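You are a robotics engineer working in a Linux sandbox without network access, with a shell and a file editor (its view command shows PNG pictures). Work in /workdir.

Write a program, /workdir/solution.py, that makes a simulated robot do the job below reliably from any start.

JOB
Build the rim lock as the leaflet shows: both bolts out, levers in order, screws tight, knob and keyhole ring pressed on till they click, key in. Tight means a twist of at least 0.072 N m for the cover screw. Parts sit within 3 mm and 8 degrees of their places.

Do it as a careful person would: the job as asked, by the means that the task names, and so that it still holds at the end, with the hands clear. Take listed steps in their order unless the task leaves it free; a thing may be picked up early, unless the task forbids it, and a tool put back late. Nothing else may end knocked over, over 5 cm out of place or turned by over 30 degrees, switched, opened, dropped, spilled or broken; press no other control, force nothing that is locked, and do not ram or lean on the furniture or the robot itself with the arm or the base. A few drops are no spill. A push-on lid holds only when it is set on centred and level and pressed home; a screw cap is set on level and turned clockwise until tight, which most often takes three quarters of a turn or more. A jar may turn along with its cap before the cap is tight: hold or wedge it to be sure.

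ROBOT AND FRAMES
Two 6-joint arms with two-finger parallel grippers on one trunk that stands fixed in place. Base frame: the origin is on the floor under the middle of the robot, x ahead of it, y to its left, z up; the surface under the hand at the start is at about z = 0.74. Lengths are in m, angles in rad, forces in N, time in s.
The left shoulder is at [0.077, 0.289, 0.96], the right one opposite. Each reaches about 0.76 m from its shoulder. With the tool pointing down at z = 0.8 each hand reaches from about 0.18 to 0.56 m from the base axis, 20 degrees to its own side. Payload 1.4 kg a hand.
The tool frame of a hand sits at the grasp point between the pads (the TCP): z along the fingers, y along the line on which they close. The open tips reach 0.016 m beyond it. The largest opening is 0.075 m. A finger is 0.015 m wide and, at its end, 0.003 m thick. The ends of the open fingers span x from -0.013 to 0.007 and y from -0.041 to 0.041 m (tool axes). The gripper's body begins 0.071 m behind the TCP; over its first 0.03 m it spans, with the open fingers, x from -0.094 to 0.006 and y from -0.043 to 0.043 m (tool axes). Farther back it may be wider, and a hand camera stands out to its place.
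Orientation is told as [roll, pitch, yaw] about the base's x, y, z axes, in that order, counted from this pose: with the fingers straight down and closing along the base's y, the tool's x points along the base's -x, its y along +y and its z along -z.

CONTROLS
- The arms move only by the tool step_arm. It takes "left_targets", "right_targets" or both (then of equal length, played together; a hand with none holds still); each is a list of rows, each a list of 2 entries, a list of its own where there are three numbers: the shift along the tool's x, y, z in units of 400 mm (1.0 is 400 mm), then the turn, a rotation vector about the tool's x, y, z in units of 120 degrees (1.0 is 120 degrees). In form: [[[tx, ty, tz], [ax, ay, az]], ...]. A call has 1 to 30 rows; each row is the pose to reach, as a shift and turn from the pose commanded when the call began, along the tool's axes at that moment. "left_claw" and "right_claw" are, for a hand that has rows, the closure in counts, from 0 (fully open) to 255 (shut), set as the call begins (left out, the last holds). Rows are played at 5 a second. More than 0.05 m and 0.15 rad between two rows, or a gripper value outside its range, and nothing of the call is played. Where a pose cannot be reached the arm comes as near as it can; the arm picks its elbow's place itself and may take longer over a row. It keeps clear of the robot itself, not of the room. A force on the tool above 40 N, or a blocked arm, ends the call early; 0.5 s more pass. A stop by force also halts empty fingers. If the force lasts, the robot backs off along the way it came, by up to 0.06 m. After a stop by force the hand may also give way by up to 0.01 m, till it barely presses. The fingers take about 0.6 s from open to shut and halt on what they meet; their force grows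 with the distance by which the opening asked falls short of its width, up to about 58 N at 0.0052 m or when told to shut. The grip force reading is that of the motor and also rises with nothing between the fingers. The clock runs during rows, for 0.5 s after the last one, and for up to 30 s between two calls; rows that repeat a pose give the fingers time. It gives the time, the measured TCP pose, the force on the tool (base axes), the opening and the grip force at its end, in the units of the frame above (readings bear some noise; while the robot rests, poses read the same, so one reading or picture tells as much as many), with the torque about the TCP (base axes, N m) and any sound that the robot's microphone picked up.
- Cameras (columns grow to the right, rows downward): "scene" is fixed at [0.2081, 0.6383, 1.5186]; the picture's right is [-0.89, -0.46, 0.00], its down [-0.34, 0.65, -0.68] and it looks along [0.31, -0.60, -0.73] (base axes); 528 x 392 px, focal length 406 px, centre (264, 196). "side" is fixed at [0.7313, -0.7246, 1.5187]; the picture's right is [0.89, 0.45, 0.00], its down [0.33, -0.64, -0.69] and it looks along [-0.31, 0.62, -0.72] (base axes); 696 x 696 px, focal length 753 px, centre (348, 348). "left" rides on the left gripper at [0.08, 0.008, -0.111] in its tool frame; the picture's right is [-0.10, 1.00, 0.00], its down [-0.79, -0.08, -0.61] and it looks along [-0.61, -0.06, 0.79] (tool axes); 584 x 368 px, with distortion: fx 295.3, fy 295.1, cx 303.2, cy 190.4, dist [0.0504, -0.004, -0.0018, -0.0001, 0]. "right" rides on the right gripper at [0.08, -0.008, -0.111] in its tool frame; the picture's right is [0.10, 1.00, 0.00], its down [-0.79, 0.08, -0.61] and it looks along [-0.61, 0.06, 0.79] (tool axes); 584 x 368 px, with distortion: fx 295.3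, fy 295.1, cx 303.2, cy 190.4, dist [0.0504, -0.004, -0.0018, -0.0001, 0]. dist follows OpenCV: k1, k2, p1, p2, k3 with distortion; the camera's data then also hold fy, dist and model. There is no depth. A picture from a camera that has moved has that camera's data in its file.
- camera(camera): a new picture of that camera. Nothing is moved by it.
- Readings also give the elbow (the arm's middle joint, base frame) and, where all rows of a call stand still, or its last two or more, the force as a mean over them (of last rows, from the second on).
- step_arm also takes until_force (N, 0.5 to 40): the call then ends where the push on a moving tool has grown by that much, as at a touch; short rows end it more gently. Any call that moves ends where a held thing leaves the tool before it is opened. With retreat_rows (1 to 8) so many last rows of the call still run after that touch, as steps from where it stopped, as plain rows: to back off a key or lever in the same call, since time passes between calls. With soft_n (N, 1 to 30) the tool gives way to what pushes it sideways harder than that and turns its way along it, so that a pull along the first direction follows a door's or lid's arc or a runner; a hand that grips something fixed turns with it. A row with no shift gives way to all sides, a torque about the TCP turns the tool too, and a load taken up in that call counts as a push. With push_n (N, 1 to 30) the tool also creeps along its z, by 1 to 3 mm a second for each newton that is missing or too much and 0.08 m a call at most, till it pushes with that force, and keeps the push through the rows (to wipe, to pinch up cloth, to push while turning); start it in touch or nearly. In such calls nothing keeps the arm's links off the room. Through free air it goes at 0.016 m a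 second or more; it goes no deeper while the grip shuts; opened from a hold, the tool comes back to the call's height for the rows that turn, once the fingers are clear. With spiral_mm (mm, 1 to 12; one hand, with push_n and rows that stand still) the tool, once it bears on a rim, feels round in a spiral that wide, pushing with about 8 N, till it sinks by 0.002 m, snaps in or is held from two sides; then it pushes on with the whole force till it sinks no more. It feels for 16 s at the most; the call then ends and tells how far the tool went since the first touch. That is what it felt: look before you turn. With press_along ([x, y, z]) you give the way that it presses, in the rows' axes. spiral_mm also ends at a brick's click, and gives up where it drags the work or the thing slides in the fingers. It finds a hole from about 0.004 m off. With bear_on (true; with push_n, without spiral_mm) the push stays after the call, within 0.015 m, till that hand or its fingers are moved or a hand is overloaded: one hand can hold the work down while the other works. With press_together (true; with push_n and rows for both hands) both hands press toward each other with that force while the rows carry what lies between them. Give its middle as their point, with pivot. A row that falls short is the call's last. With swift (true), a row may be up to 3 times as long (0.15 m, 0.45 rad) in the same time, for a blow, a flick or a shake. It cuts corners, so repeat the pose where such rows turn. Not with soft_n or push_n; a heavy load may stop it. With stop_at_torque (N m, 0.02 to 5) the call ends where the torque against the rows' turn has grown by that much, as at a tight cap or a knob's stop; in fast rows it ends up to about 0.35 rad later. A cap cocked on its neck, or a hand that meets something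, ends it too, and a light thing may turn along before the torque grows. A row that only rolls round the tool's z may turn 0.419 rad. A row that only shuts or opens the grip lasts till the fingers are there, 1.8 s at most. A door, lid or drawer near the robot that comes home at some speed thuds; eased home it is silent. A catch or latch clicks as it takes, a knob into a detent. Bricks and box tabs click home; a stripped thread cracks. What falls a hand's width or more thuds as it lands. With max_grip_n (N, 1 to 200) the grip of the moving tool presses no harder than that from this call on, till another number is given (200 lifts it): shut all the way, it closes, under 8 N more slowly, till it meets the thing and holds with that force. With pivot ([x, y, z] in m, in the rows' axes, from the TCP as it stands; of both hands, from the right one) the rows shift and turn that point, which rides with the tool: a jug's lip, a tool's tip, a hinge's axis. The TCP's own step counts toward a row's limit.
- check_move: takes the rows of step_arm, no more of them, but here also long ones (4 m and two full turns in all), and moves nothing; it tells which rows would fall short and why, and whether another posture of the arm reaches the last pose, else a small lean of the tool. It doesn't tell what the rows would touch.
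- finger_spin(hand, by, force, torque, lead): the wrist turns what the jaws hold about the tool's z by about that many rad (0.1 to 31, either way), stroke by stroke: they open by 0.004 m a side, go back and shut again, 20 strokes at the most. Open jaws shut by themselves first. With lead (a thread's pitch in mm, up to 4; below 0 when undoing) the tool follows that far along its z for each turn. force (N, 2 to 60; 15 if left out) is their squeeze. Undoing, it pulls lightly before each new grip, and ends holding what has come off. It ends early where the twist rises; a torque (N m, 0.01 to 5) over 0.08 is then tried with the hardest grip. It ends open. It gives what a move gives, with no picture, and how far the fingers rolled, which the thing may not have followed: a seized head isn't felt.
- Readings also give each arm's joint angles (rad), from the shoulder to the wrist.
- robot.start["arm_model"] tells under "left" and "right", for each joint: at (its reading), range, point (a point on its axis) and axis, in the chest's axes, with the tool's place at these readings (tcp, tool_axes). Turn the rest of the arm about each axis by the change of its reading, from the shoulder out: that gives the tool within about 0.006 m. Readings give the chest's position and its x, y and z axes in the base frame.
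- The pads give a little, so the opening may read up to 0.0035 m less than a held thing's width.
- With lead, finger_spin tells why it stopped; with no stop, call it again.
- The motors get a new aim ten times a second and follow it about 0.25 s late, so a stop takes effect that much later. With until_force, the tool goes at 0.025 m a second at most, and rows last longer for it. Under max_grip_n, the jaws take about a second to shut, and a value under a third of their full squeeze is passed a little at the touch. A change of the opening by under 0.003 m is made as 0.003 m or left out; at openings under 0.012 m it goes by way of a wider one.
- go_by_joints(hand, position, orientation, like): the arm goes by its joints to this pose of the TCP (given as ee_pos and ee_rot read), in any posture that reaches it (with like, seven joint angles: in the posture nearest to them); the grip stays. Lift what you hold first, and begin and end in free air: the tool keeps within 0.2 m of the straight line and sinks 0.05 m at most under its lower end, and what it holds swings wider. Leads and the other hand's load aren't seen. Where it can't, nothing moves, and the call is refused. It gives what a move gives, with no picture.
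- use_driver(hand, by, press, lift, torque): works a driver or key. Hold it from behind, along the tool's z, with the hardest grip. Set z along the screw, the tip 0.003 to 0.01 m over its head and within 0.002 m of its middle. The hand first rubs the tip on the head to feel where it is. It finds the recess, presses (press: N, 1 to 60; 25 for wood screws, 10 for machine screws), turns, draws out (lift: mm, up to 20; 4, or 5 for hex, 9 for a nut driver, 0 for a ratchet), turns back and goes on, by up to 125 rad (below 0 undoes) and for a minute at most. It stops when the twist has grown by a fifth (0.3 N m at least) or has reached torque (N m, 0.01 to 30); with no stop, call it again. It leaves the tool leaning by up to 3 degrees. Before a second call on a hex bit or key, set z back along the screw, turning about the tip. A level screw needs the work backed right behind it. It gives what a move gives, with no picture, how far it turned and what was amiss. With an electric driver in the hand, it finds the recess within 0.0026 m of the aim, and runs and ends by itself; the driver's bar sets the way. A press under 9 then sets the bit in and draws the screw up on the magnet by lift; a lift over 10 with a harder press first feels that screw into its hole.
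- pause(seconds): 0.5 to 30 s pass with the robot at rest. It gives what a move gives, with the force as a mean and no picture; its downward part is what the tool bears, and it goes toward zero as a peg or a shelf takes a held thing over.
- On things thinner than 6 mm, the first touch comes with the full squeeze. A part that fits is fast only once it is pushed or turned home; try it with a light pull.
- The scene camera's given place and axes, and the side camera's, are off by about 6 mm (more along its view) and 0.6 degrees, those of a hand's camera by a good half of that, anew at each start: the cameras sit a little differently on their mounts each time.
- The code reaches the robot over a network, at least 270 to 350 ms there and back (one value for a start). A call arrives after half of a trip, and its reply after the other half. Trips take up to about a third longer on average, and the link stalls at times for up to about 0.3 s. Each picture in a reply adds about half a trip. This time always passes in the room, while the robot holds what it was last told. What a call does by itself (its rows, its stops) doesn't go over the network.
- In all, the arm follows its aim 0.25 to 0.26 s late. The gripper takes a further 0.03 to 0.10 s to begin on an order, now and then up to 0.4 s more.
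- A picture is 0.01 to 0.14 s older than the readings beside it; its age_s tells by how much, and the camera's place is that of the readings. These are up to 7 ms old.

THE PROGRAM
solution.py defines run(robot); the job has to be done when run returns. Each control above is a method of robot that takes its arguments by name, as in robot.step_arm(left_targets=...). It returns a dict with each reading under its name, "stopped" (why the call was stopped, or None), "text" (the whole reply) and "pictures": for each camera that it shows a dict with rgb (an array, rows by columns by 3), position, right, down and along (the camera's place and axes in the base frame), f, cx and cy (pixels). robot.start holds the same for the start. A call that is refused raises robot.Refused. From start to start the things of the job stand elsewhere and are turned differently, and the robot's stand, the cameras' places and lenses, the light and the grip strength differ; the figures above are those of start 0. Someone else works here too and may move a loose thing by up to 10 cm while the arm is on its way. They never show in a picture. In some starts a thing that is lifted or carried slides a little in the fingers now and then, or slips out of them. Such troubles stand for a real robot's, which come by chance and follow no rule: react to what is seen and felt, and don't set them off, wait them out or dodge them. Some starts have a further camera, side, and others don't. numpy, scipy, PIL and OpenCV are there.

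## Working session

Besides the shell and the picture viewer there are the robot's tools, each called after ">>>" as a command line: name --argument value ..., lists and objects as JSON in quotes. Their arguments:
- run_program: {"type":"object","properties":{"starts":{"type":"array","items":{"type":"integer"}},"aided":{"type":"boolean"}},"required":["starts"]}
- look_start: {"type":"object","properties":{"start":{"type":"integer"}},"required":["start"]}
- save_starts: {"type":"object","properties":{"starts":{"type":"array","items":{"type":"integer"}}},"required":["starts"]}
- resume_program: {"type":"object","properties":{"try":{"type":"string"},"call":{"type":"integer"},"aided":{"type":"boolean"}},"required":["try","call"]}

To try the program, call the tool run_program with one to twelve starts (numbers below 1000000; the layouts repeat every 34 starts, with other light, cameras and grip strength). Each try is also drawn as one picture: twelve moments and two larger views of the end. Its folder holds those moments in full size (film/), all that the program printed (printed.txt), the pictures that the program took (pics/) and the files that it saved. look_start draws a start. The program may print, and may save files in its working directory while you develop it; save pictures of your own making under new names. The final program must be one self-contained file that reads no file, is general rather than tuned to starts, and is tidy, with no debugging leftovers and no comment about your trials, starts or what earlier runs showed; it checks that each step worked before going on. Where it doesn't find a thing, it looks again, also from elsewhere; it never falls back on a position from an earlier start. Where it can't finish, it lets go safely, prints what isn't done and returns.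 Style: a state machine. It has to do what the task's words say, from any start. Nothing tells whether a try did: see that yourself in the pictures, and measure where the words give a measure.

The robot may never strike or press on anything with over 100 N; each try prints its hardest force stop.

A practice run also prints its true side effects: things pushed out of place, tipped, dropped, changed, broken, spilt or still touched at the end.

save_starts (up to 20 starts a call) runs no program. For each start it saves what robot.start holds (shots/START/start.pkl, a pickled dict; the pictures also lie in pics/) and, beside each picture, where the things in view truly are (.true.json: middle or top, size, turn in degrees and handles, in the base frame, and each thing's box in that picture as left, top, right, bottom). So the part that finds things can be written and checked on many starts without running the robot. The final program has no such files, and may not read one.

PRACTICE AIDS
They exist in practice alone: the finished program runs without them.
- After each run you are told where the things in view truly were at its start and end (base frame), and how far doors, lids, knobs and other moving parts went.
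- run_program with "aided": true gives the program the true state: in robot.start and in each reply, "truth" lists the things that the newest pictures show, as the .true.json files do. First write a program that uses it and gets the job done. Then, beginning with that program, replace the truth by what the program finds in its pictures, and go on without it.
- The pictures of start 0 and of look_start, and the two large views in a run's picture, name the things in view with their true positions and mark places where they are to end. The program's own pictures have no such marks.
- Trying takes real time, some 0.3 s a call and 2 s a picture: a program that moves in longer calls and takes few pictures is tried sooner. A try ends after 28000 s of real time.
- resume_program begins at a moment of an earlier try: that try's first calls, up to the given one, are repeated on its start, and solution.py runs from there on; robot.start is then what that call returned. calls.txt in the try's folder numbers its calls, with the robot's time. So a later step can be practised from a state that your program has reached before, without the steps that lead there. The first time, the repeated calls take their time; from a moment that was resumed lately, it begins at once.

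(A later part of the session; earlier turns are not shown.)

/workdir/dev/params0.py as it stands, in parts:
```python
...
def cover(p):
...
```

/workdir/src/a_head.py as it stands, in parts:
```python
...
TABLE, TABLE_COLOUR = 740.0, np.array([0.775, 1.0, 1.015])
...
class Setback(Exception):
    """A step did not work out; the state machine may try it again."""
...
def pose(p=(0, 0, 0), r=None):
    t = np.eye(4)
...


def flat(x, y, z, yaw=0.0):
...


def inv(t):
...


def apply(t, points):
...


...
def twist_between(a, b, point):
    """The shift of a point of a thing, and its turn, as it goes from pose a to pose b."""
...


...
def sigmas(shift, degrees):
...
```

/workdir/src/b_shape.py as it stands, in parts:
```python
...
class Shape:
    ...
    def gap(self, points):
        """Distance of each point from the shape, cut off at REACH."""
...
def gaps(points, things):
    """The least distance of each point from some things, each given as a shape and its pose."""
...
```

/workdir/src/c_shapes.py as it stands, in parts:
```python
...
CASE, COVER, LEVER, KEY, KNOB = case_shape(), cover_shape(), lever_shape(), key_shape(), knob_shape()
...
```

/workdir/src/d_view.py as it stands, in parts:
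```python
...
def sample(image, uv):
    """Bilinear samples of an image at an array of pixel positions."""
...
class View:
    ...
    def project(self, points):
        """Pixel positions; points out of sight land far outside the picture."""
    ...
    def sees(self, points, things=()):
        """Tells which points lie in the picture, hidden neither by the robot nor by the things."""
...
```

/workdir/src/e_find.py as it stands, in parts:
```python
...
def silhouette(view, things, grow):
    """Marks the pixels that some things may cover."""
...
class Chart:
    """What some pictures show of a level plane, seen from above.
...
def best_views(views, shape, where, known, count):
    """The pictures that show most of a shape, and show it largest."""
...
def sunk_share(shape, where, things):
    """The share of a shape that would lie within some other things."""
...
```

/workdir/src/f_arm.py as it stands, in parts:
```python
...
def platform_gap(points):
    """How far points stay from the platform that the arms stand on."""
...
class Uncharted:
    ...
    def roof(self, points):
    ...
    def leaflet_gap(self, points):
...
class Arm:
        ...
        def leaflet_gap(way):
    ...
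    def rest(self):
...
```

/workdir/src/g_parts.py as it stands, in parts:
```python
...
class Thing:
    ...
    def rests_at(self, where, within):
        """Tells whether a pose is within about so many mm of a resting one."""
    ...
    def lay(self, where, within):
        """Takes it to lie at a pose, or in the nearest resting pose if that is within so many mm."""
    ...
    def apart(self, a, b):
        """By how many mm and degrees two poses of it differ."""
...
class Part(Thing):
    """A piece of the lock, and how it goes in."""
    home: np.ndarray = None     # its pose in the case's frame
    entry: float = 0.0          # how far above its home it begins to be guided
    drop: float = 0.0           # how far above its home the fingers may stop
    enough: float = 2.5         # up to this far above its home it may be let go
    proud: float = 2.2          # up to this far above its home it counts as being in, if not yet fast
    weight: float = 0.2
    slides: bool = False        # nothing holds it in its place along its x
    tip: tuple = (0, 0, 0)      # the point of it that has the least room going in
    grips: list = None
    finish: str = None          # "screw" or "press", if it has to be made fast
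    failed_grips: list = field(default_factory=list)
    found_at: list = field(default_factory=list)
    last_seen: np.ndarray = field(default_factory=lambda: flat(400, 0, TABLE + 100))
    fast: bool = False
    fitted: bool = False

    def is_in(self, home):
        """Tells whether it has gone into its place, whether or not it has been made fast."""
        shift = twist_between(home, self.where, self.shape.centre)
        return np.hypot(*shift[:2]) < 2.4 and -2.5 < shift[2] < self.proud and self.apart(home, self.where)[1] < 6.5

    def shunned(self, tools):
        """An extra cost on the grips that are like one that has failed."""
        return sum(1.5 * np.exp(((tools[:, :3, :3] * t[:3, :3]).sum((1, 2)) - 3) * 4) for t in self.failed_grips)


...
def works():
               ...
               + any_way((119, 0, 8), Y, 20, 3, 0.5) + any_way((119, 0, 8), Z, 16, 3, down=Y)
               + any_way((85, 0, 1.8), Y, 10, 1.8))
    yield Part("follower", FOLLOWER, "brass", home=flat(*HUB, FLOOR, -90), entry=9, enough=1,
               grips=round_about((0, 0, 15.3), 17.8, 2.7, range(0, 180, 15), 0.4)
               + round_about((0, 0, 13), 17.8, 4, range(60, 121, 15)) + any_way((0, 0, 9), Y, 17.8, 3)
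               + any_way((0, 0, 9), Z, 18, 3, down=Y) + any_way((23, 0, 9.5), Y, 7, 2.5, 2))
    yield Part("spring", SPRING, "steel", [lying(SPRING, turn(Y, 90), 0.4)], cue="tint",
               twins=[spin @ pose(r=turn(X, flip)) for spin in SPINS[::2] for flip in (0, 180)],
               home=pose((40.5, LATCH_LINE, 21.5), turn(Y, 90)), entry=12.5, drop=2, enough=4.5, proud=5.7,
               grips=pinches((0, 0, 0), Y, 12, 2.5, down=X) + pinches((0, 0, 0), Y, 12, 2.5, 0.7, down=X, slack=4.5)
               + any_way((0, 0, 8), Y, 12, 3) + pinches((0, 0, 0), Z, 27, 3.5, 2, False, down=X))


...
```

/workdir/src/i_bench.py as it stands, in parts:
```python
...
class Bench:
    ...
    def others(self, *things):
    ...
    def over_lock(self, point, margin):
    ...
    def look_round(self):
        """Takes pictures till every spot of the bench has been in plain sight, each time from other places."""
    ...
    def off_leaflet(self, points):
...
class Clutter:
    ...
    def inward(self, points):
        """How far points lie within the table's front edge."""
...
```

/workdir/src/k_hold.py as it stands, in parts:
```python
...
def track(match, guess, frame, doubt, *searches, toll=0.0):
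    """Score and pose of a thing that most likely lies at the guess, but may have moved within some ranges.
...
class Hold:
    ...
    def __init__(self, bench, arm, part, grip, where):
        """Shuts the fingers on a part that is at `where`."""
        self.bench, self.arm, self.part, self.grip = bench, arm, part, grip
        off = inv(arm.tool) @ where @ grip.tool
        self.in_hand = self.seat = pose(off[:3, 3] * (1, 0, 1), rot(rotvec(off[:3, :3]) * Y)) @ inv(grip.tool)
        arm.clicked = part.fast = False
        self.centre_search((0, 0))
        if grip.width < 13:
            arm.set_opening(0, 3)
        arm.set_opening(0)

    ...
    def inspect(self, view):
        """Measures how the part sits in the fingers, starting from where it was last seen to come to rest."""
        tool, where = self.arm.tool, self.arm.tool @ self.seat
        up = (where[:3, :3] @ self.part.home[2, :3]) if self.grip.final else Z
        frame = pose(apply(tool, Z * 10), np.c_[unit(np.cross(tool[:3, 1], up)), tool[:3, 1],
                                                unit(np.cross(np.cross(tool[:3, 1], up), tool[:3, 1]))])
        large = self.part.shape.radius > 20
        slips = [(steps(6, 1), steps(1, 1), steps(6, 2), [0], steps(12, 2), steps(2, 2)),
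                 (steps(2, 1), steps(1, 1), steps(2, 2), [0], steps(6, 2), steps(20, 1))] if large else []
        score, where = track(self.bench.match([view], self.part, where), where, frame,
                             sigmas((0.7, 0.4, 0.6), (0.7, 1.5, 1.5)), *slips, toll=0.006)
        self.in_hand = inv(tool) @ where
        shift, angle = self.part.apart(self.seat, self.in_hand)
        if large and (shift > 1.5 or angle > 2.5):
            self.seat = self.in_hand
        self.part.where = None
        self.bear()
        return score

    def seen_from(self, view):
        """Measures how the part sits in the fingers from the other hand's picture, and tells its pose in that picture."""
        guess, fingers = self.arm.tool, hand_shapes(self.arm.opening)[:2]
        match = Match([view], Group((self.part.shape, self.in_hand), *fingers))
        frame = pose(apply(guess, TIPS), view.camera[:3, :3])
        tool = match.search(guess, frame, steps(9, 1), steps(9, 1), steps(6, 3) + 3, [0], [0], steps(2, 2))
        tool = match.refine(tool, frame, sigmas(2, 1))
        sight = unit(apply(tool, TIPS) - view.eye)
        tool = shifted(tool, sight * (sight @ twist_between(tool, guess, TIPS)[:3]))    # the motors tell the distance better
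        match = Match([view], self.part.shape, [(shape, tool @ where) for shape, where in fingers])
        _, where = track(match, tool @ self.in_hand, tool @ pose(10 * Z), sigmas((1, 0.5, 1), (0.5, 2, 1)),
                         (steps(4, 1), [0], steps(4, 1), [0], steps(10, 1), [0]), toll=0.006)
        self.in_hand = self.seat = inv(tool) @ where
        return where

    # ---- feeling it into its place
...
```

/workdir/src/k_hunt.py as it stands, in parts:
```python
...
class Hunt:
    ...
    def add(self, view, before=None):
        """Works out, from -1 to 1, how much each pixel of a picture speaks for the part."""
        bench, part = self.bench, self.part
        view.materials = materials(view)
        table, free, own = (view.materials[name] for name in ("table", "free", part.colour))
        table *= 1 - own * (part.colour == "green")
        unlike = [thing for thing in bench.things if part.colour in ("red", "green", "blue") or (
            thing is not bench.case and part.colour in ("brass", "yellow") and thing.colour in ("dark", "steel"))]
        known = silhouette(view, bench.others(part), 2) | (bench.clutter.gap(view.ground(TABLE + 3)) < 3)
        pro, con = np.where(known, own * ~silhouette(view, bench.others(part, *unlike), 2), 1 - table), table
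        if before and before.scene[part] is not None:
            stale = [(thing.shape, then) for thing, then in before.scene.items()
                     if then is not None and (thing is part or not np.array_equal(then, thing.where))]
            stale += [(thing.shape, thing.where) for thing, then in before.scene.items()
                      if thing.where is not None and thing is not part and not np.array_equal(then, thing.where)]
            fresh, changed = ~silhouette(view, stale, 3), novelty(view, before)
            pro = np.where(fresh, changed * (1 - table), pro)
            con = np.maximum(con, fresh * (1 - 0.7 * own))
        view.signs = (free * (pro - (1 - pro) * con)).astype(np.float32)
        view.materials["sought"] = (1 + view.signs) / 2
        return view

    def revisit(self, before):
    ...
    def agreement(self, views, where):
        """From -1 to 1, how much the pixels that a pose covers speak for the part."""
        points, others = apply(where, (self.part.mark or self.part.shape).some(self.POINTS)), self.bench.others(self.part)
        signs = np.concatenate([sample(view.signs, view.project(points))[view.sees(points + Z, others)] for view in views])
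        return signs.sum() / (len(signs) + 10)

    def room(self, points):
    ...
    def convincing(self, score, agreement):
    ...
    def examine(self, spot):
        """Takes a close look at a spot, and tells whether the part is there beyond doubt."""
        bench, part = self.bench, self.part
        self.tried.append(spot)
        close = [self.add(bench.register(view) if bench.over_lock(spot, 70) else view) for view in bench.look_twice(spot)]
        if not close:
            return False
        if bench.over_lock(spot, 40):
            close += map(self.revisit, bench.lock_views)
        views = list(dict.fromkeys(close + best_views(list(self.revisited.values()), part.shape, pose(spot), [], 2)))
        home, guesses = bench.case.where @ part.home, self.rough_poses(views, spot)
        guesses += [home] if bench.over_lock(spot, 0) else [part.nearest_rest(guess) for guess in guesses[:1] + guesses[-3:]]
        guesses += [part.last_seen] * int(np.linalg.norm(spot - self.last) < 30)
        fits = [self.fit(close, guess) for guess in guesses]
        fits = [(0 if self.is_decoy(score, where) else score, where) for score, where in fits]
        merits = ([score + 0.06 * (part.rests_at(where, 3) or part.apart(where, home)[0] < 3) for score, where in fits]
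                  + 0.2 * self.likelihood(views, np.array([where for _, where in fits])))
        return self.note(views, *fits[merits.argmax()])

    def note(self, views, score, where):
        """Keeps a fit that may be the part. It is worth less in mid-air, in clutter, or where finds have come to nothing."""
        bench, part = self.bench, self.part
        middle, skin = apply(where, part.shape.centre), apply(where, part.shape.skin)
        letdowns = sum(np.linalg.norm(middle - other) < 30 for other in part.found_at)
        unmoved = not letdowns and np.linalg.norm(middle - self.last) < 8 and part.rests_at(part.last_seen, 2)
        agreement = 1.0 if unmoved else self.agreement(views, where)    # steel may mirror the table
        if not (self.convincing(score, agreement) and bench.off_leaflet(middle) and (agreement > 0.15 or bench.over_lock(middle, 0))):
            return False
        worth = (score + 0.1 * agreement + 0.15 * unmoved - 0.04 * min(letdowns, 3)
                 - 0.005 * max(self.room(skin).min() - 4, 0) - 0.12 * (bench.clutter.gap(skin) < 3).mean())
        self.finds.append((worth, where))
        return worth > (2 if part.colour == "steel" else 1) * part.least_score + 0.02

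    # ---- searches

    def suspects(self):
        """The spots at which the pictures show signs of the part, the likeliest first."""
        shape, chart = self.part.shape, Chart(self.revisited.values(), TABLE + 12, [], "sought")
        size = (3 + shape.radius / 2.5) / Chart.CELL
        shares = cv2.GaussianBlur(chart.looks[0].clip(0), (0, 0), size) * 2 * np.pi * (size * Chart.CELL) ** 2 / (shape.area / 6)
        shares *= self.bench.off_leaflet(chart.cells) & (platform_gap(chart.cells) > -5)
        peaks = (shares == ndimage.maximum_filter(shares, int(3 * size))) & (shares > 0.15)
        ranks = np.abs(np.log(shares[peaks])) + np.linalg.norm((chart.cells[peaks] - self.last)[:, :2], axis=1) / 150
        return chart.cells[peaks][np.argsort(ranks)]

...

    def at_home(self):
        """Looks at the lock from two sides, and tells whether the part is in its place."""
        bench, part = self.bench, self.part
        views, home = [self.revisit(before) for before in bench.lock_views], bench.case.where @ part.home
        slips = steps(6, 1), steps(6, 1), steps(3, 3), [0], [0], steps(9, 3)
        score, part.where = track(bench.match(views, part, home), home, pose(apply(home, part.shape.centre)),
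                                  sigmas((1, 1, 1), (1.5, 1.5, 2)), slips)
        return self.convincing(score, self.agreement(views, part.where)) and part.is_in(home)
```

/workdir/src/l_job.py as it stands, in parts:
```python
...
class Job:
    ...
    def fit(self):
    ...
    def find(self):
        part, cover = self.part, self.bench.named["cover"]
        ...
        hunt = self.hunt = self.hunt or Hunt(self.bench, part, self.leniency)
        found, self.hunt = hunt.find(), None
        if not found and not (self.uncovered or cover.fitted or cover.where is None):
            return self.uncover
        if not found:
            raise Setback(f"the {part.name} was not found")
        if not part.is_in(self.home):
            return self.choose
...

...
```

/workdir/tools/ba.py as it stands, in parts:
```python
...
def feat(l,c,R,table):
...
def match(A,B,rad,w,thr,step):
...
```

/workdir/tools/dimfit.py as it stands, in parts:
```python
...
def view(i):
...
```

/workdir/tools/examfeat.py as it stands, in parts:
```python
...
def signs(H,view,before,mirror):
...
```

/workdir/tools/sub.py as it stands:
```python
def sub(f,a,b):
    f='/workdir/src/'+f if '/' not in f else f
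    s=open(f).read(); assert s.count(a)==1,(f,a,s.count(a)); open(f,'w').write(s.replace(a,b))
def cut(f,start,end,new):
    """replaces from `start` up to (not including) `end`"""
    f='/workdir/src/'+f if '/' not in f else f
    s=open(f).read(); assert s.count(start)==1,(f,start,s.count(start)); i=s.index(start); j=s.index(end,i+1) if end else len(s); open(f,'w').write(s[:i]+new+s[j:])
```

```bash
cd /workdir && cat > /tmp/w.py <<'E'
import re,numpy as np
T={('t135','837'),('t135','876'),('t135','904'),('t137','648'),('t137','665'),('t137','894'),('t137','916'),('t137','1180'),('t139','1277'),('t139','1559'),('t139','1660'),('t141','969'),('t141','1003'),('t141','1076'),('t141','1106'),('1029','1028'),('1029','1182'),('1038','587'),('1038','743'),('1038','836'),('1038','1688'),('1041','1096'),('1043','556'),('1043','1474'),('1049','571'),('1050','718'),('1050','782'),('1052','491'),('1052','529'),('t144','1268')}
least={'spring':.157,'screw':.145,'spindle':.19,'key':.23}; R=[]
for l in open('/tmp/feat.txt'):
    m=re.match(r'(\S+) ex (.*?) +(\d+) \((.*?)\) (.*)',l)
    if not m or m[2].split()[-1] not in least: continue
    w=m[5].split(); d=dict(zip(w[::2],map(float,w[1::2]))); t=(m[1],m[3]) in T
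    if m[1]=='t135' and not t: continue
    R.append((t,m[1],m[3],m[2].split()[-1],d))
F={'old':lambda d:d['s']+.1*d['new']-.005*max(d['room']-4,0)-.12*d['clut'],
 'A':lambda d:d['s']+.1*d['new']-.012*max(d['room']-4,0)-.12*d['clut']-.4*d['sunk']+.25*min(d['rev'],0),
 'B':lambda d:d['s']+.1*d['new']-.012*max(d['room']-4,0)-.12*d['clut']-.4*d['sunk']+.25*min(d['rev'],0)+.3*np.clip(d['gain'],0,.3),
 'C':lambda d:d['s']+.1*min(d['new'],.4)-.015*max(d['room']-4,0)-.15*d['clut']-.4*d['sunk']+.25*min(d['rev'],0)+.4*np.clip(d['gain'],0,.3),
 'D':lambda d:d['s']+.1*min(d['new'],.4)-.015*max(d['room']-4,0)-.12*d['clut']-.4*d['sunk']+.25*min(d['rev'],0)}
for k,f in F.items():
    a=sorted(f(r[4])/least[r[3]] for r in R if r[0]); b=sorted(((f(r[4])/least[r[3]],r[1],r[2]) for r in R if not r[0]),reverse=True)
    print(k,'true',np.round(a[:13],2)); print('   false n',len(b),'>0.8:',sum(x[0]>.8 for x in b),'>1:',sum(x[0]>1 for x in b),'>1.4:',sum(x[0]>1.4 for x in b),[(round(float(x[0]),2),x[1],x[2]) for x in b[:8]])
E
python3 /tmp/w.py; cat tools/dryall.py tools/mk.py tools/picfile.py
```

```text
old true [1.02 1.19 1.25 1.65 1.73 1.81 1.85 1.98 2.01 2.05 2.31 2.32 2.48]
   false n 100 >0.8: 79 >1: 68 >1.4: 36 [(3.08, '1052', '2263'), (3.01, '1052', '962'), (2.89, '1052', '1721'), (2.77, '1050', '1583'), (2.71, '1050', '2418'), (2.47, '1041', '1865'), (2.43, 't134', '838'), (2.33, '1041', '1664')]
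A true [0.86 1.19 1.25 1.65 1.73 1.81 1.83 1.98 2.01 2.05 2.31 2.32 2.48]
   false n 100 >0.8: 43 >1: 34 >1.4: 10 [(2.22, '1041', '1664'), (2.13, '1041', '1865'), (2.11, '1052', '2263'), (2.03, '1029', '1609'), (1.84, '1038', '635'), (1.8, '1041', '1859'), (1.78, '1029', '1231'), (1.46, '1052', '767')]
B true [1.09 1.23 1.5  2.14 2.18 2.22 2.25 2.44 2.48 2.53 2.6  2.76 2.87]
   false n 100 >0.8: 51 >1: 36 >1.4: 14 [(2.59, '1052', '2263'), (2.22, '1041', '1664'), (2.14, '1041', '1865'), (2.03, '1029', '1609'), (1.96, '1052', '767'), (1.84, '1038', '635'), (1.8, '1041', '1859'), (1.8, '1029', '1231')]
C true [0.97 1.04 1.37 2.3  2.31 2.36 2.42 2.57 2.64 2.69 2.69 2.71 2.79]
   false n 100 >0.8: 35 >1: 23 >1.4: 12 [(2.75, '1052', '2263'), (2.22, '1041', '1664'), (2.02, '1041', '1865'), (1.94, '1052', '767'), (1.9, '1052', '1721'), (1.73, '1041', '1411'), (1.7, '1038', '635'), (1.63, '1041', '1859')]
D true [0.86 1.19 1.25 1.65 1.73 1.81 1.83 1.98 2.   2.05 2.31 2.32 2.48]
   false n 100 >0.8: 29 >1: 24 >1.4: 10 [(2.22, '1041', '1664'), (2.11, '1052', '2263'), (2.0, '1041', '1865'), (1.78, '1041', '1859'), (1.7, '1038', '635'), (1.66, '1029', '1609'), (1.46, '1052', '767'), (1.41, '1052', '1721')]
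"""dryall.py RUN CALL: plays the built solution.py (made with --resume RUN CALL) against a kinematic stand-in, to catch coding slips"""
import sys,os,pickle,json,cv2,time
RUN_=sys.argv[1]; os.makedirs('/tmp/dry',exist_ok=True); os.chdir('/tmp/dry')
exec(compile(open('/workdir/solution.py').read(),'solution.py','exec'))
pic={s:dict(json.load(open(f'/workdir/runs/{RUN_}/pics/000_{s}.json')),rgb=cv2.imread(f'/workdir/runs/{RUN_}/pics/000_{s}.png')[:,:,::-1].copy()) for s in('left','right')}
class Dry:
    class Refused(Exception): pass
    start=None; P=None; t=0.0
    def init(s):
        if s.P is None: A=_JOB[0].bench.arms; s.P={a.side:a.aim.copy() for a in A}; s.op={a.side:a.opening/1000 for a in A}; s.A={a.side:a for a in A}
    def reply(s,text=''):
        s.init(); r=dict(stopped=None,text=text,time=s.t)
        for k,T in s.P.items():
            a=s.A[k]
            if a.weight: T=a.linkage.tool(a.linkage.joints(T)+a.droop(a.true_pose(T)))
            r[k+'_ee_pos']=T[:3,3]/1000; r[k+'_ee_rot']=Rotation.from_matrix(T[:3,:3]@HAND_DOWN).as_euler('xyz'); r[k+'_opening']=s.op[k]; r[k+'_wrist_force']=[0,0,0]
        return r
    def step_arm(s,**kw):
        s.init(); f=3 if kw.get('swift') else 1; json.dumps(kw)
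        for k in s.P:
            if k+'_targets' in kw:
                T0=s.P[k]; assert len(kw[k+'_targets'])<=30; s.t+=.5+.2*len(kw[k+'_targets'])
                for t,a in kw[k+'_targets']:
                    T=T0@pose(np.array(t)*400,rot(np.radians(np.array(a)*120))); assert np.linalg.norm((T-s.P[k])[:3,3])<50*f and angle_between(T,s.P[k])<8.6*f,(np.linalg.norm((T-s.P[k])[:3,3]),angle_between(T,s.P[k])); s.P[k]=T
            if k+'_claw' in kw:
                j=_JOB[0]; g=j.plan and (j.plan.taker_grip if j.plan.taker is s.A[k] else j.plan.grip)
                s.op[k]=max(.075*(1-kw[k+'_claw']/255),(g.width-.5)/1000 if g and kw[k+'_claw']==255 else 0, 0.008 if j.part and 'screw' in j.part.name and not j.hold else 0)
        return s.reply('heard: snap' if sys._getframe(4).f_code.co_name=='press' else '')
    def go_by_joints(s,**kw): json.dumps(kw); s.init(); s.P[kw['hand']]=s.A[kw['hand']].aim.copy(); return s.reply()
    def pause(s,**kw): s.t+=.5; return s.reply()
    def camera(s,camera): return dict(pictures={camera:pic[camera]},text='')
    def finger_spin(s,**kw): json.dumps(kw); return s.reply('fingers rolled: 0.3; rose to the torque')
_t=track
def track(match,guess,*a,**k): _t(match,guess,*a,**k); return 0.6,guess
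_c=Hunt.convincing; Hunt.convincing=lambda s,a,b:_c(s,a,b) or True
_f=Hold.firm; Hold.firm=property(lambda s:True)
_m=Spinner.measure if 'Spinner' in globals() else None
def measure(s): _m(s); s.n=getattr(s,'n',0)+1; return 3.0 if s.n==1 else 0.5
Spinner.measure=measure
run(Dry())
import resource; print('max RSS MB',resource.getrusage(resource.RUSAGE_SELF).ru_maxrss//1024)
#!/usr/bin/env python3
"""mk.py [--resume RUN CALL] [--stop EXPR] [--state NAME] [--extra FILE] [--final]: builds solution.py"""
import argparse,glob,pickle,zlib,base64,cv2,os
from picfile import picfile
p=argparse.ArgumentParser(); p.add_argument('--resume',nargs=2); p.add_argument('--stop',default='False'); p.add_argument('--state'); p.add_argument('--extra'); p.add_argument('--final',action='store_true'); a=p.parse_args()
s=''.join(open(f).read() for f in sorted(glob.glob('/workdir/src/*.py')))
if not a.final:
    s=s.replace('\ndef run(robot):','\ndef final_run(robot):')+open('/workdir/dev/wrap.py').read(); blob=None
    if a.resume:
        run=a.resume[0]; d=pickle.load(open('/workdir/runs/%s/snap/%s.pkl'%tuple(a.resume),'rb'))
        if d['clutter'] is True: d['clutter']=__import__('oldclutter').upgrade(pickle.load(open(f'/workdir/runs/{run}/clutter.pkl','rb')))
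        for recs in d.get('refs',{}).values():
            for r in recs:
                r['origin']=r['origin'] or run
                r['jpg']=cv2.imencode('.jpg',cv2.imread(picfile(r['origin'],r['vid']))[:,:,::-1].copy(),[cv2.IMWRITE_JPEG_QUALITY,95,cv2.IMWRITE_JPEG_SAMPLING_FACTOR,cv2.IMWRITE_JPEG_SAMPLING_FACTOR_444])[1]
        blob=base64.b85encode(zlib.compress(pickle.dumps(d)))
    s+='RESUME = %r\nSTART_STATE = %r\nSTOP = lambda job, state: %s\n'%(blob,a.state,a.stop)
    if a.extra: s+=open(a.extra).read()
compile(s,'solution.py','exec'); open('/workdir/solution.py','w').write(s); print(len(s))
import glob,os,functools
def folder(run): return f'/workdir/runs/{run}' if os.path.exists(f'/workdir/runs/{run}') else glob.glob(f'/workdir/runs/{run}*')[0]
@functools.lru_cache(None)
def _map(run):
    d=folder(run); calls=[int(l.split()[0]) for l in open(d+'/calls.txt') if l.split()[-1]=='camera']
    pics=sorted((int(os.path.basename(f).split('_')[0]),f) for f in glob.glob(d+'/pics/*.png')); pics=[f for n,f in pics if n]
    return dict(zip(calls[::-1],pics[::-1]))
def picfile(run,vid): return _map(run)[vid]
```

```bash
cd /workdir && export OMP_NUM_THREADS=1 && python3 - <<'E'
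import sys; sys.path.insert(0,'tools')
from sub import *
H='src/k_hunt.py'
sub(H,'''        table *= 1 - own * (part.colour == "green")
''','''        table *= (1 - own * (part.colour == "green")) * ~silhouette(view, bench.others(part), 0)    # steel may mirror the table
''')
sub(H,'''        signs = np.concatenate([sample(view.signs, view.project(points))[view.sees(points + Z, others)] for view in views])
        return signs.sum() / (len(signs) + 10)''','''        signs = [sign for view in views for sign in sample(view.signs, view.project(points))[view.sees(points + Z, others)]]
        return sum(signs) / (len(signs) + 10)''')
sub(H,'''        guesses += [part.last_seen] * int(np.linalg.norm(spot - self.last) < 30)
''','''        guesses += [where for where in (part.last_seen, *[where for _, where in bench.sightings(part, close)])
                    if np.linalg.norm(apply(where, part.shape.centre) - spot) < 35]
''')
cut(H,'''    def note(self, views, score, where):''','''    # ---- searches''','''    def note(self, views, score, where):
        """Keeps a fit that may be the part, and tells whether it is beyond doubt.

        It is worth less in mid-air, in clutter, within another thing, and where nothing has changed or finds came to nothing.
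        """
        bench, part = self.bench, self.part
        middle, skin = apply(where, part.shape.centre), apply(where, part.shape.skin)
        letdowns = sum(np.linalg.norm(middle - other) < 30 for other in part.found_at)
        unmoved = not letdowns and np.linalg.norm(middle - self.last) < 8 and part.rests_at(part.last_seen, 2)
        agreement = 1.0 if unmoved else self.agreement(views, where)
        change = self.agreement([view for view in self.revisited.values() if view in views], where)
        worth = (score + 0.1 * min(agreement, 0.4) + (0.2 if unmoved else 0.25 * min(change, 0)) - 0.04 * min(letdowns, 3)
                 - 0.015 * max(self.room(skin).min() - 4, 0) - 0.12 * (bench.clutter.gap(skin) < 3).mean()
                 - 0.4 * sunk_share(part.shape, where, bench.others(part)))
        if min(score, worth) < 0.8 * self.leniency * part.least_score or not bench.off_leaflet(middle):
            return False
        self.finds.append((worth, where))
        return self.convincing(score, agreement) and worth > (1.8 if part.colour == "steel" else 1) * part.least_score + 0.02

''')
cut(H,'''        shares *= self.bench.off_leaflet(chart.cells)''','''    def at_home(self):''','''        shares *= bench.off_leaflet(chart.cells) & (platform_gap(chart.cells) > -5) & (bench.clutter.inward(chart.cells) > -3)
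        peaks = (shares == ndimage.maximum_filter(shares, int(3 * size))) & (shares > 0.15)
        spots = chart.cells[peaks]
        ranks = np.abs(np.log(shares[peaks])) + np.linalg.norm((spots - self.last)[:, :2], axis=1) / 150
        return spots[np.argsort(ranks + (bench.leaflet_gap(spots) < 25))]

    def look_into(self, spots, count):
        fresh = (spot for spot in spots if all(np.linalg.norm((spot - other)[:2]) > 15 for other in self.tried))
        return any(map(self.examine, itertools.islice(fresh, count)))

    def search(self, befores, count):
        """Takes some pictures again, and by turns examines signs of the part, its last place and shapes like it."""
        for before in befores:
            self.revisit(before)
        beneath = np.r_[self.last[:2], min(self.last[2], self.bench.roof(self.last[None])[0])]
        sightings = self.bench.sightings(self.part, list(self.revisited.values()))
        kinds = self.suspects(), [beneath], [apply(where, self.part.shape.centre) for _, where in sightings[:2]]
        ranked = sorted(itertools.chain(*map(enumerate, kinds)), key=lambda pair: pair[0])
        return self.look_into([spot for _, spot in ranked], count)

    def search_anew(self):
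        self.revisited, self.tried = {view: self.add(view) for view in self.bench.look_round()}, []
        return self.search([], 6)

    def find(self):
        """Looks where the part was last and near there, then all over the bench, and then once more from other places.

        It stops at a find that is beyond doubt, and tells whether there was one.
        """
        bench, part = self.bench, self.part
        part.where = None
        near = best_views(bench.bench_views, COVER, flat(*self.last[:2], TABLE), [], 2)
        return (part.colour == "steel" and part.rests_at(part.last_seen, 2) and self.look_into([self.last], 1)
                or self.search(bench.lock_views + near[:1] if bench.over_lock(self.last, 90) else near, 4)
                or self.search(bench.lock_views + bench.bench_views, 4) or self.search_anew())

    def settle(self):
        """Takes the best find for the part."""
        bench, part = self.bench, self.part
        if not self.finds:
            raise Setback(f"the {part.name} was not found")
        _, where = max(self.finds, key=lambda find: find[0])
        skin = apply(where, part.shape.skin)
        alone = gaps(skin, bench.others(part)).min() > 4 and bench.clutter.gap(skin).min() > 2
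        part.lay(where, 6 if alone else 2.5)
        part.found_at.append(part.middle)

''')
sub(H,'''        shape, chart = self.part.shape, Chart(self.revisited.values(), TABLE + 12, [], "sought")''','''        bench, shape, chart = self.bench, self.part.shape, Chart(self.revisited.values(), TABLE + 12, [], "sought")''')
sub('src/l_job.py','''        found, self.hunt = hunt.find(), None
        if not found and not (self.uncovered or cover.fitted or cover.where is None):
            return self.uncover
        if not found:
            raise Setback(f"the {part.name} was not found")
''','''        sure, self.hunt = hunt.find(), None
        if not (sure or self.uncovered or cover.fitted or cover.where is None):
            return self.uncover
        hunt.settle()
''')
G='src/g_parts.py'
sub(G,'''    weight: float = 0.2
''','''    play: float = 1.0           # by what factor it may seem to lie farther off its home than other parts
    weight: float = 0.2
''')
sub(G,'''        shift = twist_between(home, self.where, self.shape.centre)
        return np.hypot(*shift[:2]) < 2.4 and -2.5 < shift[2] < self.proud and self.apart(home, self.where)[1] < 6.5''',
'''        x, y, z = twist_between(home, self.where, self.shape.centre)[:3]
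        return z < self.proud and max(np.hypot(x, y) / 2.4, -z / 2.5, self.apart(home, self.where)[1] / 6.5) < self.play''')
sub(G,'enough=4.5, proud=5.7,','enough=4.5, proud=7, play=2.2,')
K='src/k_hold.py'
sub(K,'''        arm.clicked = part.fast = False
''','''        self.slip, arm.clicked, part.fast = pose(), False, False
''')
sub(K,'''starting from where it was last seen to come to rest."""''','''starting both from how it was taken and from where it slipped to."""''')
sub(K,'''        score, where = track(self.bench.match([view], self.part, where), where, frame,
                             sigmas((0.7, 0.4, 0.6), (0.7, 1.5, 1.5)), *slips, toll=0.006)
        self.in_hand = inv(tool) @ where
        shift, angle = self.part.apart(self.seat, self.in_hand)
        if large and (shift > 1.5 or angle > 2.5):
            self.seat = self.in_hand
''','''        match, doubt = self.bench.match([view], self.part, where), sigmas((0.7, 0.4, 0.6), (0.7, 1.5, 1.5))
        score, where = max(track(match, tool @ self.slip @ self.seat, frame, doubt, *slips, toll=0.006),
                           track(match, where, frame, doubt), key=lambda fit: fit[0])
        self.in_hand = inv(tool) @ where
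        shift, angle = self.part.apart(self.slip @ self.seat, self.in_hand)
        if large and (shift > 1.5 or angle > 2.5):
            self.slip = self.in_hand @ inv(self.seat)
''')
sub(K,'''        self.in_hand = self.seat = inv(tool) @ where
        return where''','''        self.in_hand = self.seat = inv(tool) @ where
        self.slip = pose()
        return where''')
E
grep -n "proud" src/*.py; sed -n 1,374p src/f_arm.py
```

```text
src/g_parts.py:136:    proud: float = 2.2          # up to this far above its home it counts as being in, if not yet fast
src/g_parts.py:152:        return z < self.proud and max(np.hypot(x, y) / 2.4, -z / 2.5, self.apart(home, self.where)[1] / 6.5) < self.play
src/g_parts.py:191:               home=pose((40.5, LATCH_LINE, 21.5), turn(Y, 90)), entry=12.5, drop=2, enough=4.5, proud=7, play=2.2,
src/g_parts.py:208:                   home=pose((*hole, LID - 14)), entry=14, drop=6, enough=9.2, proud=9.5, grips=by_head, finish="screw")
src/g_parts.py:219:               home=pose((*RING_SEAT, LID)), entry=4.2, proud=3.5, finish="press",
src/g_parts.py:223:    yield Part("knob", KNOB, "white", twins=SPINS, home=pose((*HUB, 45.5)), entry=20.5, enough=15, proud=16, weight=1.4,
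src/k_hold.py:136:        return height < part.proud

# ---------------------------------------------------------------- one arm

TIPS = 16 * Z


def hand_points(opening):
    """Points on the fingers, palm, wrist and camera, in the tool's frame."""
    points = []
    for z in (16, 14, 11, 8, 4, 0, -5, -11, -18, -26, -37, -50):
        back, front, inner, outer = (np.interp(-z, -FINGER[:, 0], column) for column in FINGER.T[1:])
        points += [(x, side * (opening / 2 + y), z) for x in np.linspace(back, front, 5 if z > 6 else 7)
                   for y in (inner, outer) for side in (1, -1)]
    points += itertools.product(np.linspace(-94, 9, 6), np.linspace(-48, 48, 6), [-55])
    points += itertools.product((-94, -44, 9), (-48, 48), (-80, -105))
    points += itertools.product((-85, -44, -5), (-38, 38), (-140, -200))
    points += itertools.product((40, 74, 102), (-20, 20), (-104, -132))
    return np.array(points)


def hand_shapes(opening):
    return [(FINGERS[side], pose((0, side * opening / 2, 0))) for side in (1, -1)] + [(PALM, pose())]


def platform_gap(points):
    """How far points stay from the platform that the arms stand on."""
    return np.maximum(points[..., 0] - PLATFORM_FRONT, points[..., 2] - PLATFORM_LEVELS[1])


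def glide(start, end, stride=30.0, with_start=False):
    """Evenly spaced poses on the straight way from start to end."""
    shift, swing = end[:3, 3] - start[:3, 3], rotvec(end[:3, :3] @ start[:3, :3].T)
    count = int(max(np.linalg.norm(shift) / stride, np.linalg.norm(swing) / 0.1)) + 1
    return [nudged(start, np.r_[shift, swing] * k / count, start[:3, 3]) for k in range(not with_start, count + 1)]


def way_in(tools):
    """The direction from which the open hand comes to a thing that lies on the bench."""
    return unit(Z - 2 * tools[..., :3, 2])


def camera_pose(picture):
    axes = np.array([picture["right"], picture["down"], picture["along"]]).T
    return pose(np.array(picture["position"]) * 1000, Rotation.from_matrix(axes).as_matrix())


class Uncharted:
    """What is taken for granted about the bench until it has been surveyed."""
    HEADROOM = 90

    def roof(self, points):
        return TABLE + 35

    def leaflet_gap(self, points):
        return LEAFLET_FOOT + LEAFLET_SLOPE * (points[..., 2] - TABLE) - points[..., 0]


class Arm:
    """Moves one hand in true coordinates and takes its pictures.

    The motors' readings are off by a constant angle and a little sag at each joint, and the
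    camera and the shoulder sit a little off their mounts. `errors` holds all that once it has
    been measured. The first joint also has some play, which is kept track of as it turns.
    """
    SAFE_HEIGHT = TABLE + 125
    LAG = np.array([2.5, 3.5, 6.5, 6.5, 2.8, 3.0]) / 1000          # of each joint behind its aim while it turns
    FINAL_LAG = np.array([4.0, 5.3, 2.2, 3.3, 2.8, 3.0]) / 1000    # and when it has come to rest
    SHAKE = np.outer([1, -0.85, 0.7, -0.55, 0.4, -0.25, 0.1, 0], [8, 12, -11, 16, 12, 14]) / 1000
    ERROR_DOUBT = np.r_[np.radians([2.0] * 6), 5e-5, 8e-5, 2e-4, 2e-4, sigmas(0.8, 0.3), sigmas(5, 0.7)]
    PLAY, FOLDED = 0.0015, np.radians(-30)
    STIFFNESS = np.array([80, 80, 80, 10, 10, 10]) * 1000.0
    ATTITUDES = [turn(Z, yaw) @ turn(Y, -tilt) @ turn(X, lean) @ HAND_DOWN
                 for yaw in range(-165, 180, 15) for tilt in (-20, -10, 0, 10, 20, 30) for lean in (-15, 0, 15)]

    def __init__(self, robot, side):
        self.robot, self.side = robot, side
        self.sign = 1 if side == "left" else -1
        self.linkage = Linkage(robot.start["arm_model"][side], np.array(robot.start["chest position"]))
        self.swing, self.play_taken, self.clicked = 0.0, 0.0, False
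        self.take(robot.start)
        self.lose_aim()
        self.mount = inv(self.reading) @ camera_pose(robot.start["pictures"][side])
        self.balance = colour_balance(robot.start["pictures"][side]["rgb"])
        self.errors = np.zeros(len(self.ERROR_DOUBT))
        self.unload()
        self.ground = Uncharted()

    def take(self, reply):
        """Keeps the readings of a reply."""
        orientation = Rotation.from_euler("xyz", reply[f"{self.side}_ee_rot"]).as_matrix() @ HAND_DOWN
        reading = pose(np.array(reply[f"{self.side}_ee_pos"]) * 1000, orientation)
        swing = self.linkage.joints(reading)[0]
        self.swing, self.play_taken = swing, np.clip(self.play_taken + self.swing - swing, -self.PLAY, self.PLAY)
        self.reading = nudged(reading, np.r_[0, 0, 0, Z * self.play_taken], self.linkage.base)
        self.opening = reply[f"{self.side}_opening"] * 1000
        self.clicked |= bool(re.search("heard:.*(snap|click)", reply["text"]))
        self.reply = reply

    # ---- readings and true poses

    def camera(self, reading, errors):
        joints = self.linkage.joints(reading)
        frames = self.linkage.frames(joints)
        weight = apply(reading, (-44, 0, -110))
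        levers = [np.cross(f[:3, k], f[:3, 3] - weight)[2] for f, k in zip(frames[1:5], Linkage.AXES[1:5])]
        joints += errors[:6] + np.r_[0, errors[6:10] * levers, 0]
        camera = self.linkage.tool(joints) @ self.mount @ pose(errors[10:13], rot(errors[13:16]))
        return nudged(camera, errors[16:], self.linkage.base)

    def true_pose(self, reading):
        return self.camera(reading, self.errors) @ inv(self.mount)

    @property
    def tool(self):
        return self.true_pose(self.reading)

    def rough_joints(self, tools):
        shoulder = nudged(pose(), self.errors[16:], self.linkage.base)
        mount = self.mount @ pose(self.errors[10:13], rot(self.errors[13:16]))
        return self.linkage.joints(inv(shoulder) @ tools @ self.mount @ inv(mount)) - self.errors[:6]

    def leeway(self, tools):
        return self.linkage.leeway(self.rough_joints(tools))

    def drawn_in(self, tool):
        """A pose, or one a little nearer to the shoulder if the arm is too short for it."""
        inward = unit((self.linkage.base - tool[:3, 3]) * (1, 1, 0))
        nearer = (shifted(tool, by * inward) for by in range(16))
        return next((near for near in nearer if self.rough_joints(near)[2] > self.linkage.STRETCHED + 0.02), tool)

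    def reading_for(self, tool):
        tool = self.drawn_in(tool)
        if self.leeway(tool) < -3:
            raise Setback(f"a pose is out of the {self.side} arm's reach")
        reading = self.linkage.tool(self.rough_joints(tool))
        return reading @ inv(self.true_pose(reading)) @ tool

    # ---- moves

    def lose_aim(self):
        self.aim, self.aim_known = self.reading, False

    def try_play(self, aims, **options):
        """Commands a row of poses, given as the motors read them, and tells whether it was played to its end."""
        for chunk in np.array_split(np.array(aims), (len(aims) - 1) // 30 + 1):
            rows = [[list(s[:3, 3] / 400), list(np.degrees(rotvec(s[:3, :3])) / 120)] for s in inv(self.aim) @ chunk]
            self.take(self.robot.step_arm(**{f"{self.side}_targets": rows}, **options))
            self.aim = chunk[-1]
            if self.reply["stopped"] or "out of reach" in self.reply["text"]:
                self.lose_aim()
                return False
        return True

    def play(self, aims, **options):
        if not self.try_play(aims, **options):
            raise Setback(self.reply["stopped"] or f"the {self.side} hand fell short of a pose")

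    def compliance(self, tool, point=TIPS):
        """By how much each joint's aim has to lead for every newton that a point of the tool presses down."""
        frames = self.linkage.frames(self.rough_joints(self.drawn_in(tool)) + self.errors[:6])
        arms = [np.cross(apply(frames[-1], point) - f[:3, 3], f[:3, k])[2] for f, k in zip(frames, Linkage.AXES)]
        return np.nan_to_num(arms) / self.STIFFNESS

    def droop(self, tool):
        """By how much the load pulls each joint down."""
        return self.weight * self.compliance(tool, self.load.mean(0)) if self.weight else 0.0

    def aims_for(self, tools, forces=0.0, point=TIPS, lag=LAG):
        """Aims that take the hand from the first of some poses through the others, pressing down with some forces.

        Each leads its pose by as much as friction, the load and the force hold the joints back.
        """
        joints, lags = self.linkage.joints(np.array([self.reading_for(tool) for tool in tools])), [np.zeros(6)]
        for turned in np.nan_to_num(np.diff(joints, axis=0)):
            lags.append(np.clip(lags[-1] + 2 * turned, -lag, lag))
        leads = np.array(lags) - self.droop(tools[-1]) + np.outer(forces, self.compliance(tools[-1], point))
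        return list(self.linkage.tool(joints + leads)[1:])

    def move(self, target, stride=15.0, force=0.0):
        self.follow(self.aims_for(glide(self.tool, target, stride, True), force))

    def rock(self, aims, onward=0.0):
        """Plays aims that swing to and fro and die away, which centres the first joint in its play till it turns onward."""
        self.play(glide(self.aim, aims[0], 15.0) + aims[1:])
        self.play_taken = -onward
        self.take(self.reply)

    def ease(self, target, *onward, force=0.0):
        """Goes to a pose, shakes the friction out of the joints there, and goes on through some further poses."""
        tools = [target, *onward]
        first, last = (self.linkage.joints(self.reading_for(tool)) for tool in (target, tools[-1]))
        shake = self.linkage.tool(first - self.droop(target) + np.r_[self.SHAKE[-1:], self.SHAKE])
        forces = force * np.linspace(0, 1, len(tools)) ** 4
        self.rock([*shake, *self.aims_for(tools, forces, lag=self.FINAL_LAG)], last[0] - first[0])

    def land(self, target, way, height, look_again=None):
        """Comes straight down on a pose, and again if the fingertips end too far off. They may stop short on the table."""
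        short = max(TABLE + 1.3 - apply(target, hand_points(self.opening))[:, 2].min(), 0)
        lead = np.zeros(3)
        for attempt in range(6):
            goal = shifted(target, lead - min(2 * short, 2) * Z)
            self.ease(*glide(shifted(goal, height * way), goal, 4.0, True))
            miss = twist_between(self.tool, target, TIPS)[:3]
            miss[2] = min(miss[2] + short, 0) if short else miss[2]
            harmless = 0.4 * (miss @ target[:3, 1]) * target[:3, 1]
            if np.linalg.norm((miss - harmless) / (1.3, 1.3, 0.8)) < 1 + attempt / 5 or np.linalg.norm(miss) > 10:
                break
            if look_again and miss[2] < -2.5:    # a finger may be standing on the part
                target = look_again()
            else:
                lead = np.clip(lead + 0.3 * miss, -1.5, 1.5)
        if np.linalg.norm(miss) > 4:
            raise Setback(f"something is in the way of the {self.side} hand")

    def press(self):
        """Presses straight down, harder and harder, till something clicks or the robot will press no more."""
        start, compliance = self.aim, self.compliance(self.tool)
        for force in (6, 10, 14, 18, 22, 26, 30, 33, 40):
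            aim = self.linkage.tool(self.linkage.joints(start) + compliance * force)
            if not self.try_play(glide(self.aim, aim, 6.0) + [aim] * 2):
                return
            if self.clicked:
                break
        self.play(glide(self.aim, start, 10.0))

    def drag(self, by):
        """Bears lightly on what the fingertips touch, and draws it along."""
        start = self.tool
        self.move(start, force=3.0)
        self.move(shifted(start, by), 5.0, 3.0)
        self.move(shifted(self.tool, 20 * Z))

    def outline(self, joints):
        """Where the points of the hand and of its load truly are at some joint angles."""
        return apply(self.true_pose(self.linkage.tool(joints)), np.vstack([hand_points(self.opening), self.load]))

    def lifted(self, joints, rise, back):
        """Joint angles with the tool that much higher and nearer. At its limits the arm draws in and the wrist gives way."""
        inward = -turn(Z, np.degrees(joints[0])) @ X
        options = self.linkage.joints(np.array([shifted(self.linkage.tool(joints), Z * rise + inward * (back + by))
                                                for by in np.linspace(0, rise, 8)]))
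        bent = np.nan_to_num(options[:, 2], nan=-np.pi) > min(joints[2], self.linkage.STRETCHED + 0.06) - 1e-6
        chosen = options[bent.argmax()] if bent.any() else joints
        return np.clip(chosen, self.linkage.limits[:, 0] + 0.02, self.linkage.limits[:, 1] - 0.02)

    def route(self, start, end, level):
        """Joint angles for the way up, across and down. The hand and its load cross above a level, clear of the leaflet."""
        def climb(joints, back=0.0):
            rise = max(0.0, level - self.outline(joints)[:, 2].min())
            return [self.lifted(joints, by, back) for by in np.linspace(0, rise, int(rise / 20) + 2)]

        def leaflet_gap(way):
            return min(self.ground.leaflet_gap(self.outline(joints)).min() for joints in way)

        up, down = climb(start), climb(end)
        sweep = np.linspace(up[-1], down[-1], int(np.abs(down[-1] - up[-1]).max() / 0.09) + 2)
        for back in range(0, 200, 30):
            across = [climb(joints, back)[-1] for joints in sweep]
            if leaflet_gap(across) > min(20, leaflet_gap([up[-1], down[-1]]) - 4):
                break
        return up, across, down[::-1]

    def travel(self, target):
        """Goes to a pose in free air, no higher than it takes to clear what lies beneath the way."""
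        start, end = self.linkage.joints(self.reading), self.linkage.joints(self.reading_for(target))
        points = np.vstack([self.outline(joints) for joints in self.route(start, end, self.SAFE_HEIGHT)[1]])
        spare = (points[:, 2] - self.ground.roof(points)).min() - self.ground.HEADROOM
        up, across, down = self.route(start, end, self.SAFE_HEIGHT - max(spare, 0))
        if not self.aim_known:
            self.follow(self.linkage.tool(np.array(up)))
            self.regain_aim()
            up = up[-1:]
        self.follow(self.linkage.tool(np.array([*up[1:], *across, *down]) - self.droop(target)))

    def unload(self):
        self.load, self.weight = np.zeros((0, 3)), 0.0

    def follow(self, poses):
        self.play([aim for a, b in zip([self.aim, *poses], poses) for aim in glide(a, b, 40.0)])

    def regain_aim(self):
        """Commands an absolute pose, so that the relative rows count from a known one."""
        angles = Rotation.from_matrix(self.aim[:3, :3] @ HAND_DOWN).as_euler("xyz")
        self.take(self.robot.go_by_joints(hand=self.side, position=list(self.aim[:3, 3] / 1000),
                                          orientation=list(angles)))
        self.aim_known = True

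    def set_opening(self, width, force=200):
        claw = int(np.clip(round(255 * (1 - width / WIDEST)), 0, 255))
        for play in (self.try_play, self.play):
            if play([self.aim] * (4 if force > 8 else 8), max_grip_n=force, **{f"{self.side}_claw": claw}):
                break

    def open_wide(self):
        if self.opening < WIDEST - 1:
            self.set_opening(WIDEST)

    def withdraw(self):
        """Lets go of whatever the fingers may have caught, and takes them back and up as far as that can be done."""
        self.unload()
        self.try_play(glide(self.aim, self.reading))
        self.set_opening(self.opening + 4)
        self.try_play(glide(self.aim, shifted(self.reading, 30 * way_in(self.reading)), 8.0))

    @property
    def rest(self):
        return pose((230, self.sign * 400, 960), turn(Z, self.sign * 20) @ HAND_DOWN)

    @property
    def parked(self):
        return np.linalg.norm((self.tool - self.rest)[:3, 3]) < 40

    def park(self):
        if not self.parked:
            self.travel(self.rest)

    # ---- pictures

    def place(self, view):
        """Sets the camera's pose, its colours and the hand's shapes of a picture by the present calibration."""
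        view.camera, view.balance = self.camera(view.reading, self.errors), self.balance
        view.hand = [(shape, inv(self.mount) @ where) for shape, where in view.shapes]

    def look(self):
        self.take(self.robot.pause(seconds=0.5))
        view = View(self.robot.camera(camera=self.side)["pictures"][self.side])
        view.arm, view.reading, view.shapes = self, self.reading, hand_shapes(self.opening)
        self.place(view)
        return view

    def find_eye(self, pictures):
        """Measures where the camera sits on the hand, from the mean of some pictures of the open fingers."""
        hand = pose(Z * 2 * TABLE)
        view = View(dict(pictures[0], rgb=np.mean([picture["rgb"] for picture in pictures], axis=0)), hand @ self.mount)
        match = Match([view], open_jaws(self.sign))
        jaws = match.search(hand, view.camera, steps(9, 0.6), steps(9, 0.6), steps(15, 1.5), [0], [0], [0])
        jaws = match.refine(jaws, view.camera, sigmas(4, 0.2), (2.5, 2, 1.5, 1, 0.7, 0.7, 0.7))
        self.mount = inv(jaws) @ view.camera

    def vantages(self, spot, distances):
        """Reachable poses from which the camera has a spot in plain sight, and how poor each view is."""
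        sight = self.mount[:3, :3] @ unit(np.array([0, -0.27, 1]))
        tools = np.array([pose(spot - r @ (self.mount[:3, 3] + sight * d), r) for d in distances for r in self.ATTITUDES])
        slants = np.degrees(np.arccos(-tools[:, 2, :3] @ sight))
        flaws = np.maximum(slants, 22) + np.repeat(distances, len(self.ATTITUDES)) / 8 - min(distances) / 8
        ok = ((self.leeway(tools) > 5) & (self.rough_joints(tools)[:, 1] > self.FOLDED)
              & past_platform(spot - 10 * X, (tools @ self.mount)[:, :3, 3]))
        points = apply_each(tools[ok], hand_points(WIDEST)[::3])
        ok[ok] = ((points[..., 2] > self.ground.roof(points) + 35) & (self.ground.leaflet_gap(points) > 15)
                  & (platform_gap(points) > 25)).all(1)
        return tools[ok], flaws[ok]

    def effort(self, tools):
        """Degrees by which the busiest joint has to turn to get to each pose."""
        return np.degrees(np.abs(self.rough_joints(tools) - self.linkage.joints(self.reading)).max(-1))

    def look_at(self, spot, distances):
        tools, flaws = self.vantages(spot, distances)
        if not len(tools):
            raise Setback(f"the {self.side} camera cannot be brought to a place")
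        self.travel(tools[np.argmin(flaws + 0.25 * self.effort(tools))])
        return self.look()

    def stereo(self, spot, tools, flaws):
        """How poor the best pair of some vantages is that see a spot from well apart, and that pair."""
        if not len(tools):
            return np.inf, []
        sights = unit(apply_each(tools, self.mount[None, :3, 3])[:, 0] - spot)
        some = np.argsort(flaws + 0.05 * self.effort(tools))[:400]
        apart = np.degrees(np.arccos(np.clip(sights[some] @ sights[some].T, -1, 1)))
        joints = np.degrees(self.rough_joints(tools[some]))
        costs = (flaws[some, None] + flaws[some] + 1.5 * np.maximum(32 - apart, 0)
                 + 0.05 * np.abs(joints[:, None] - joints).max(-1))
        return costs.min(), tools[some[list(np.unravel_index(costs.argmin(), costs.shape))]]
```

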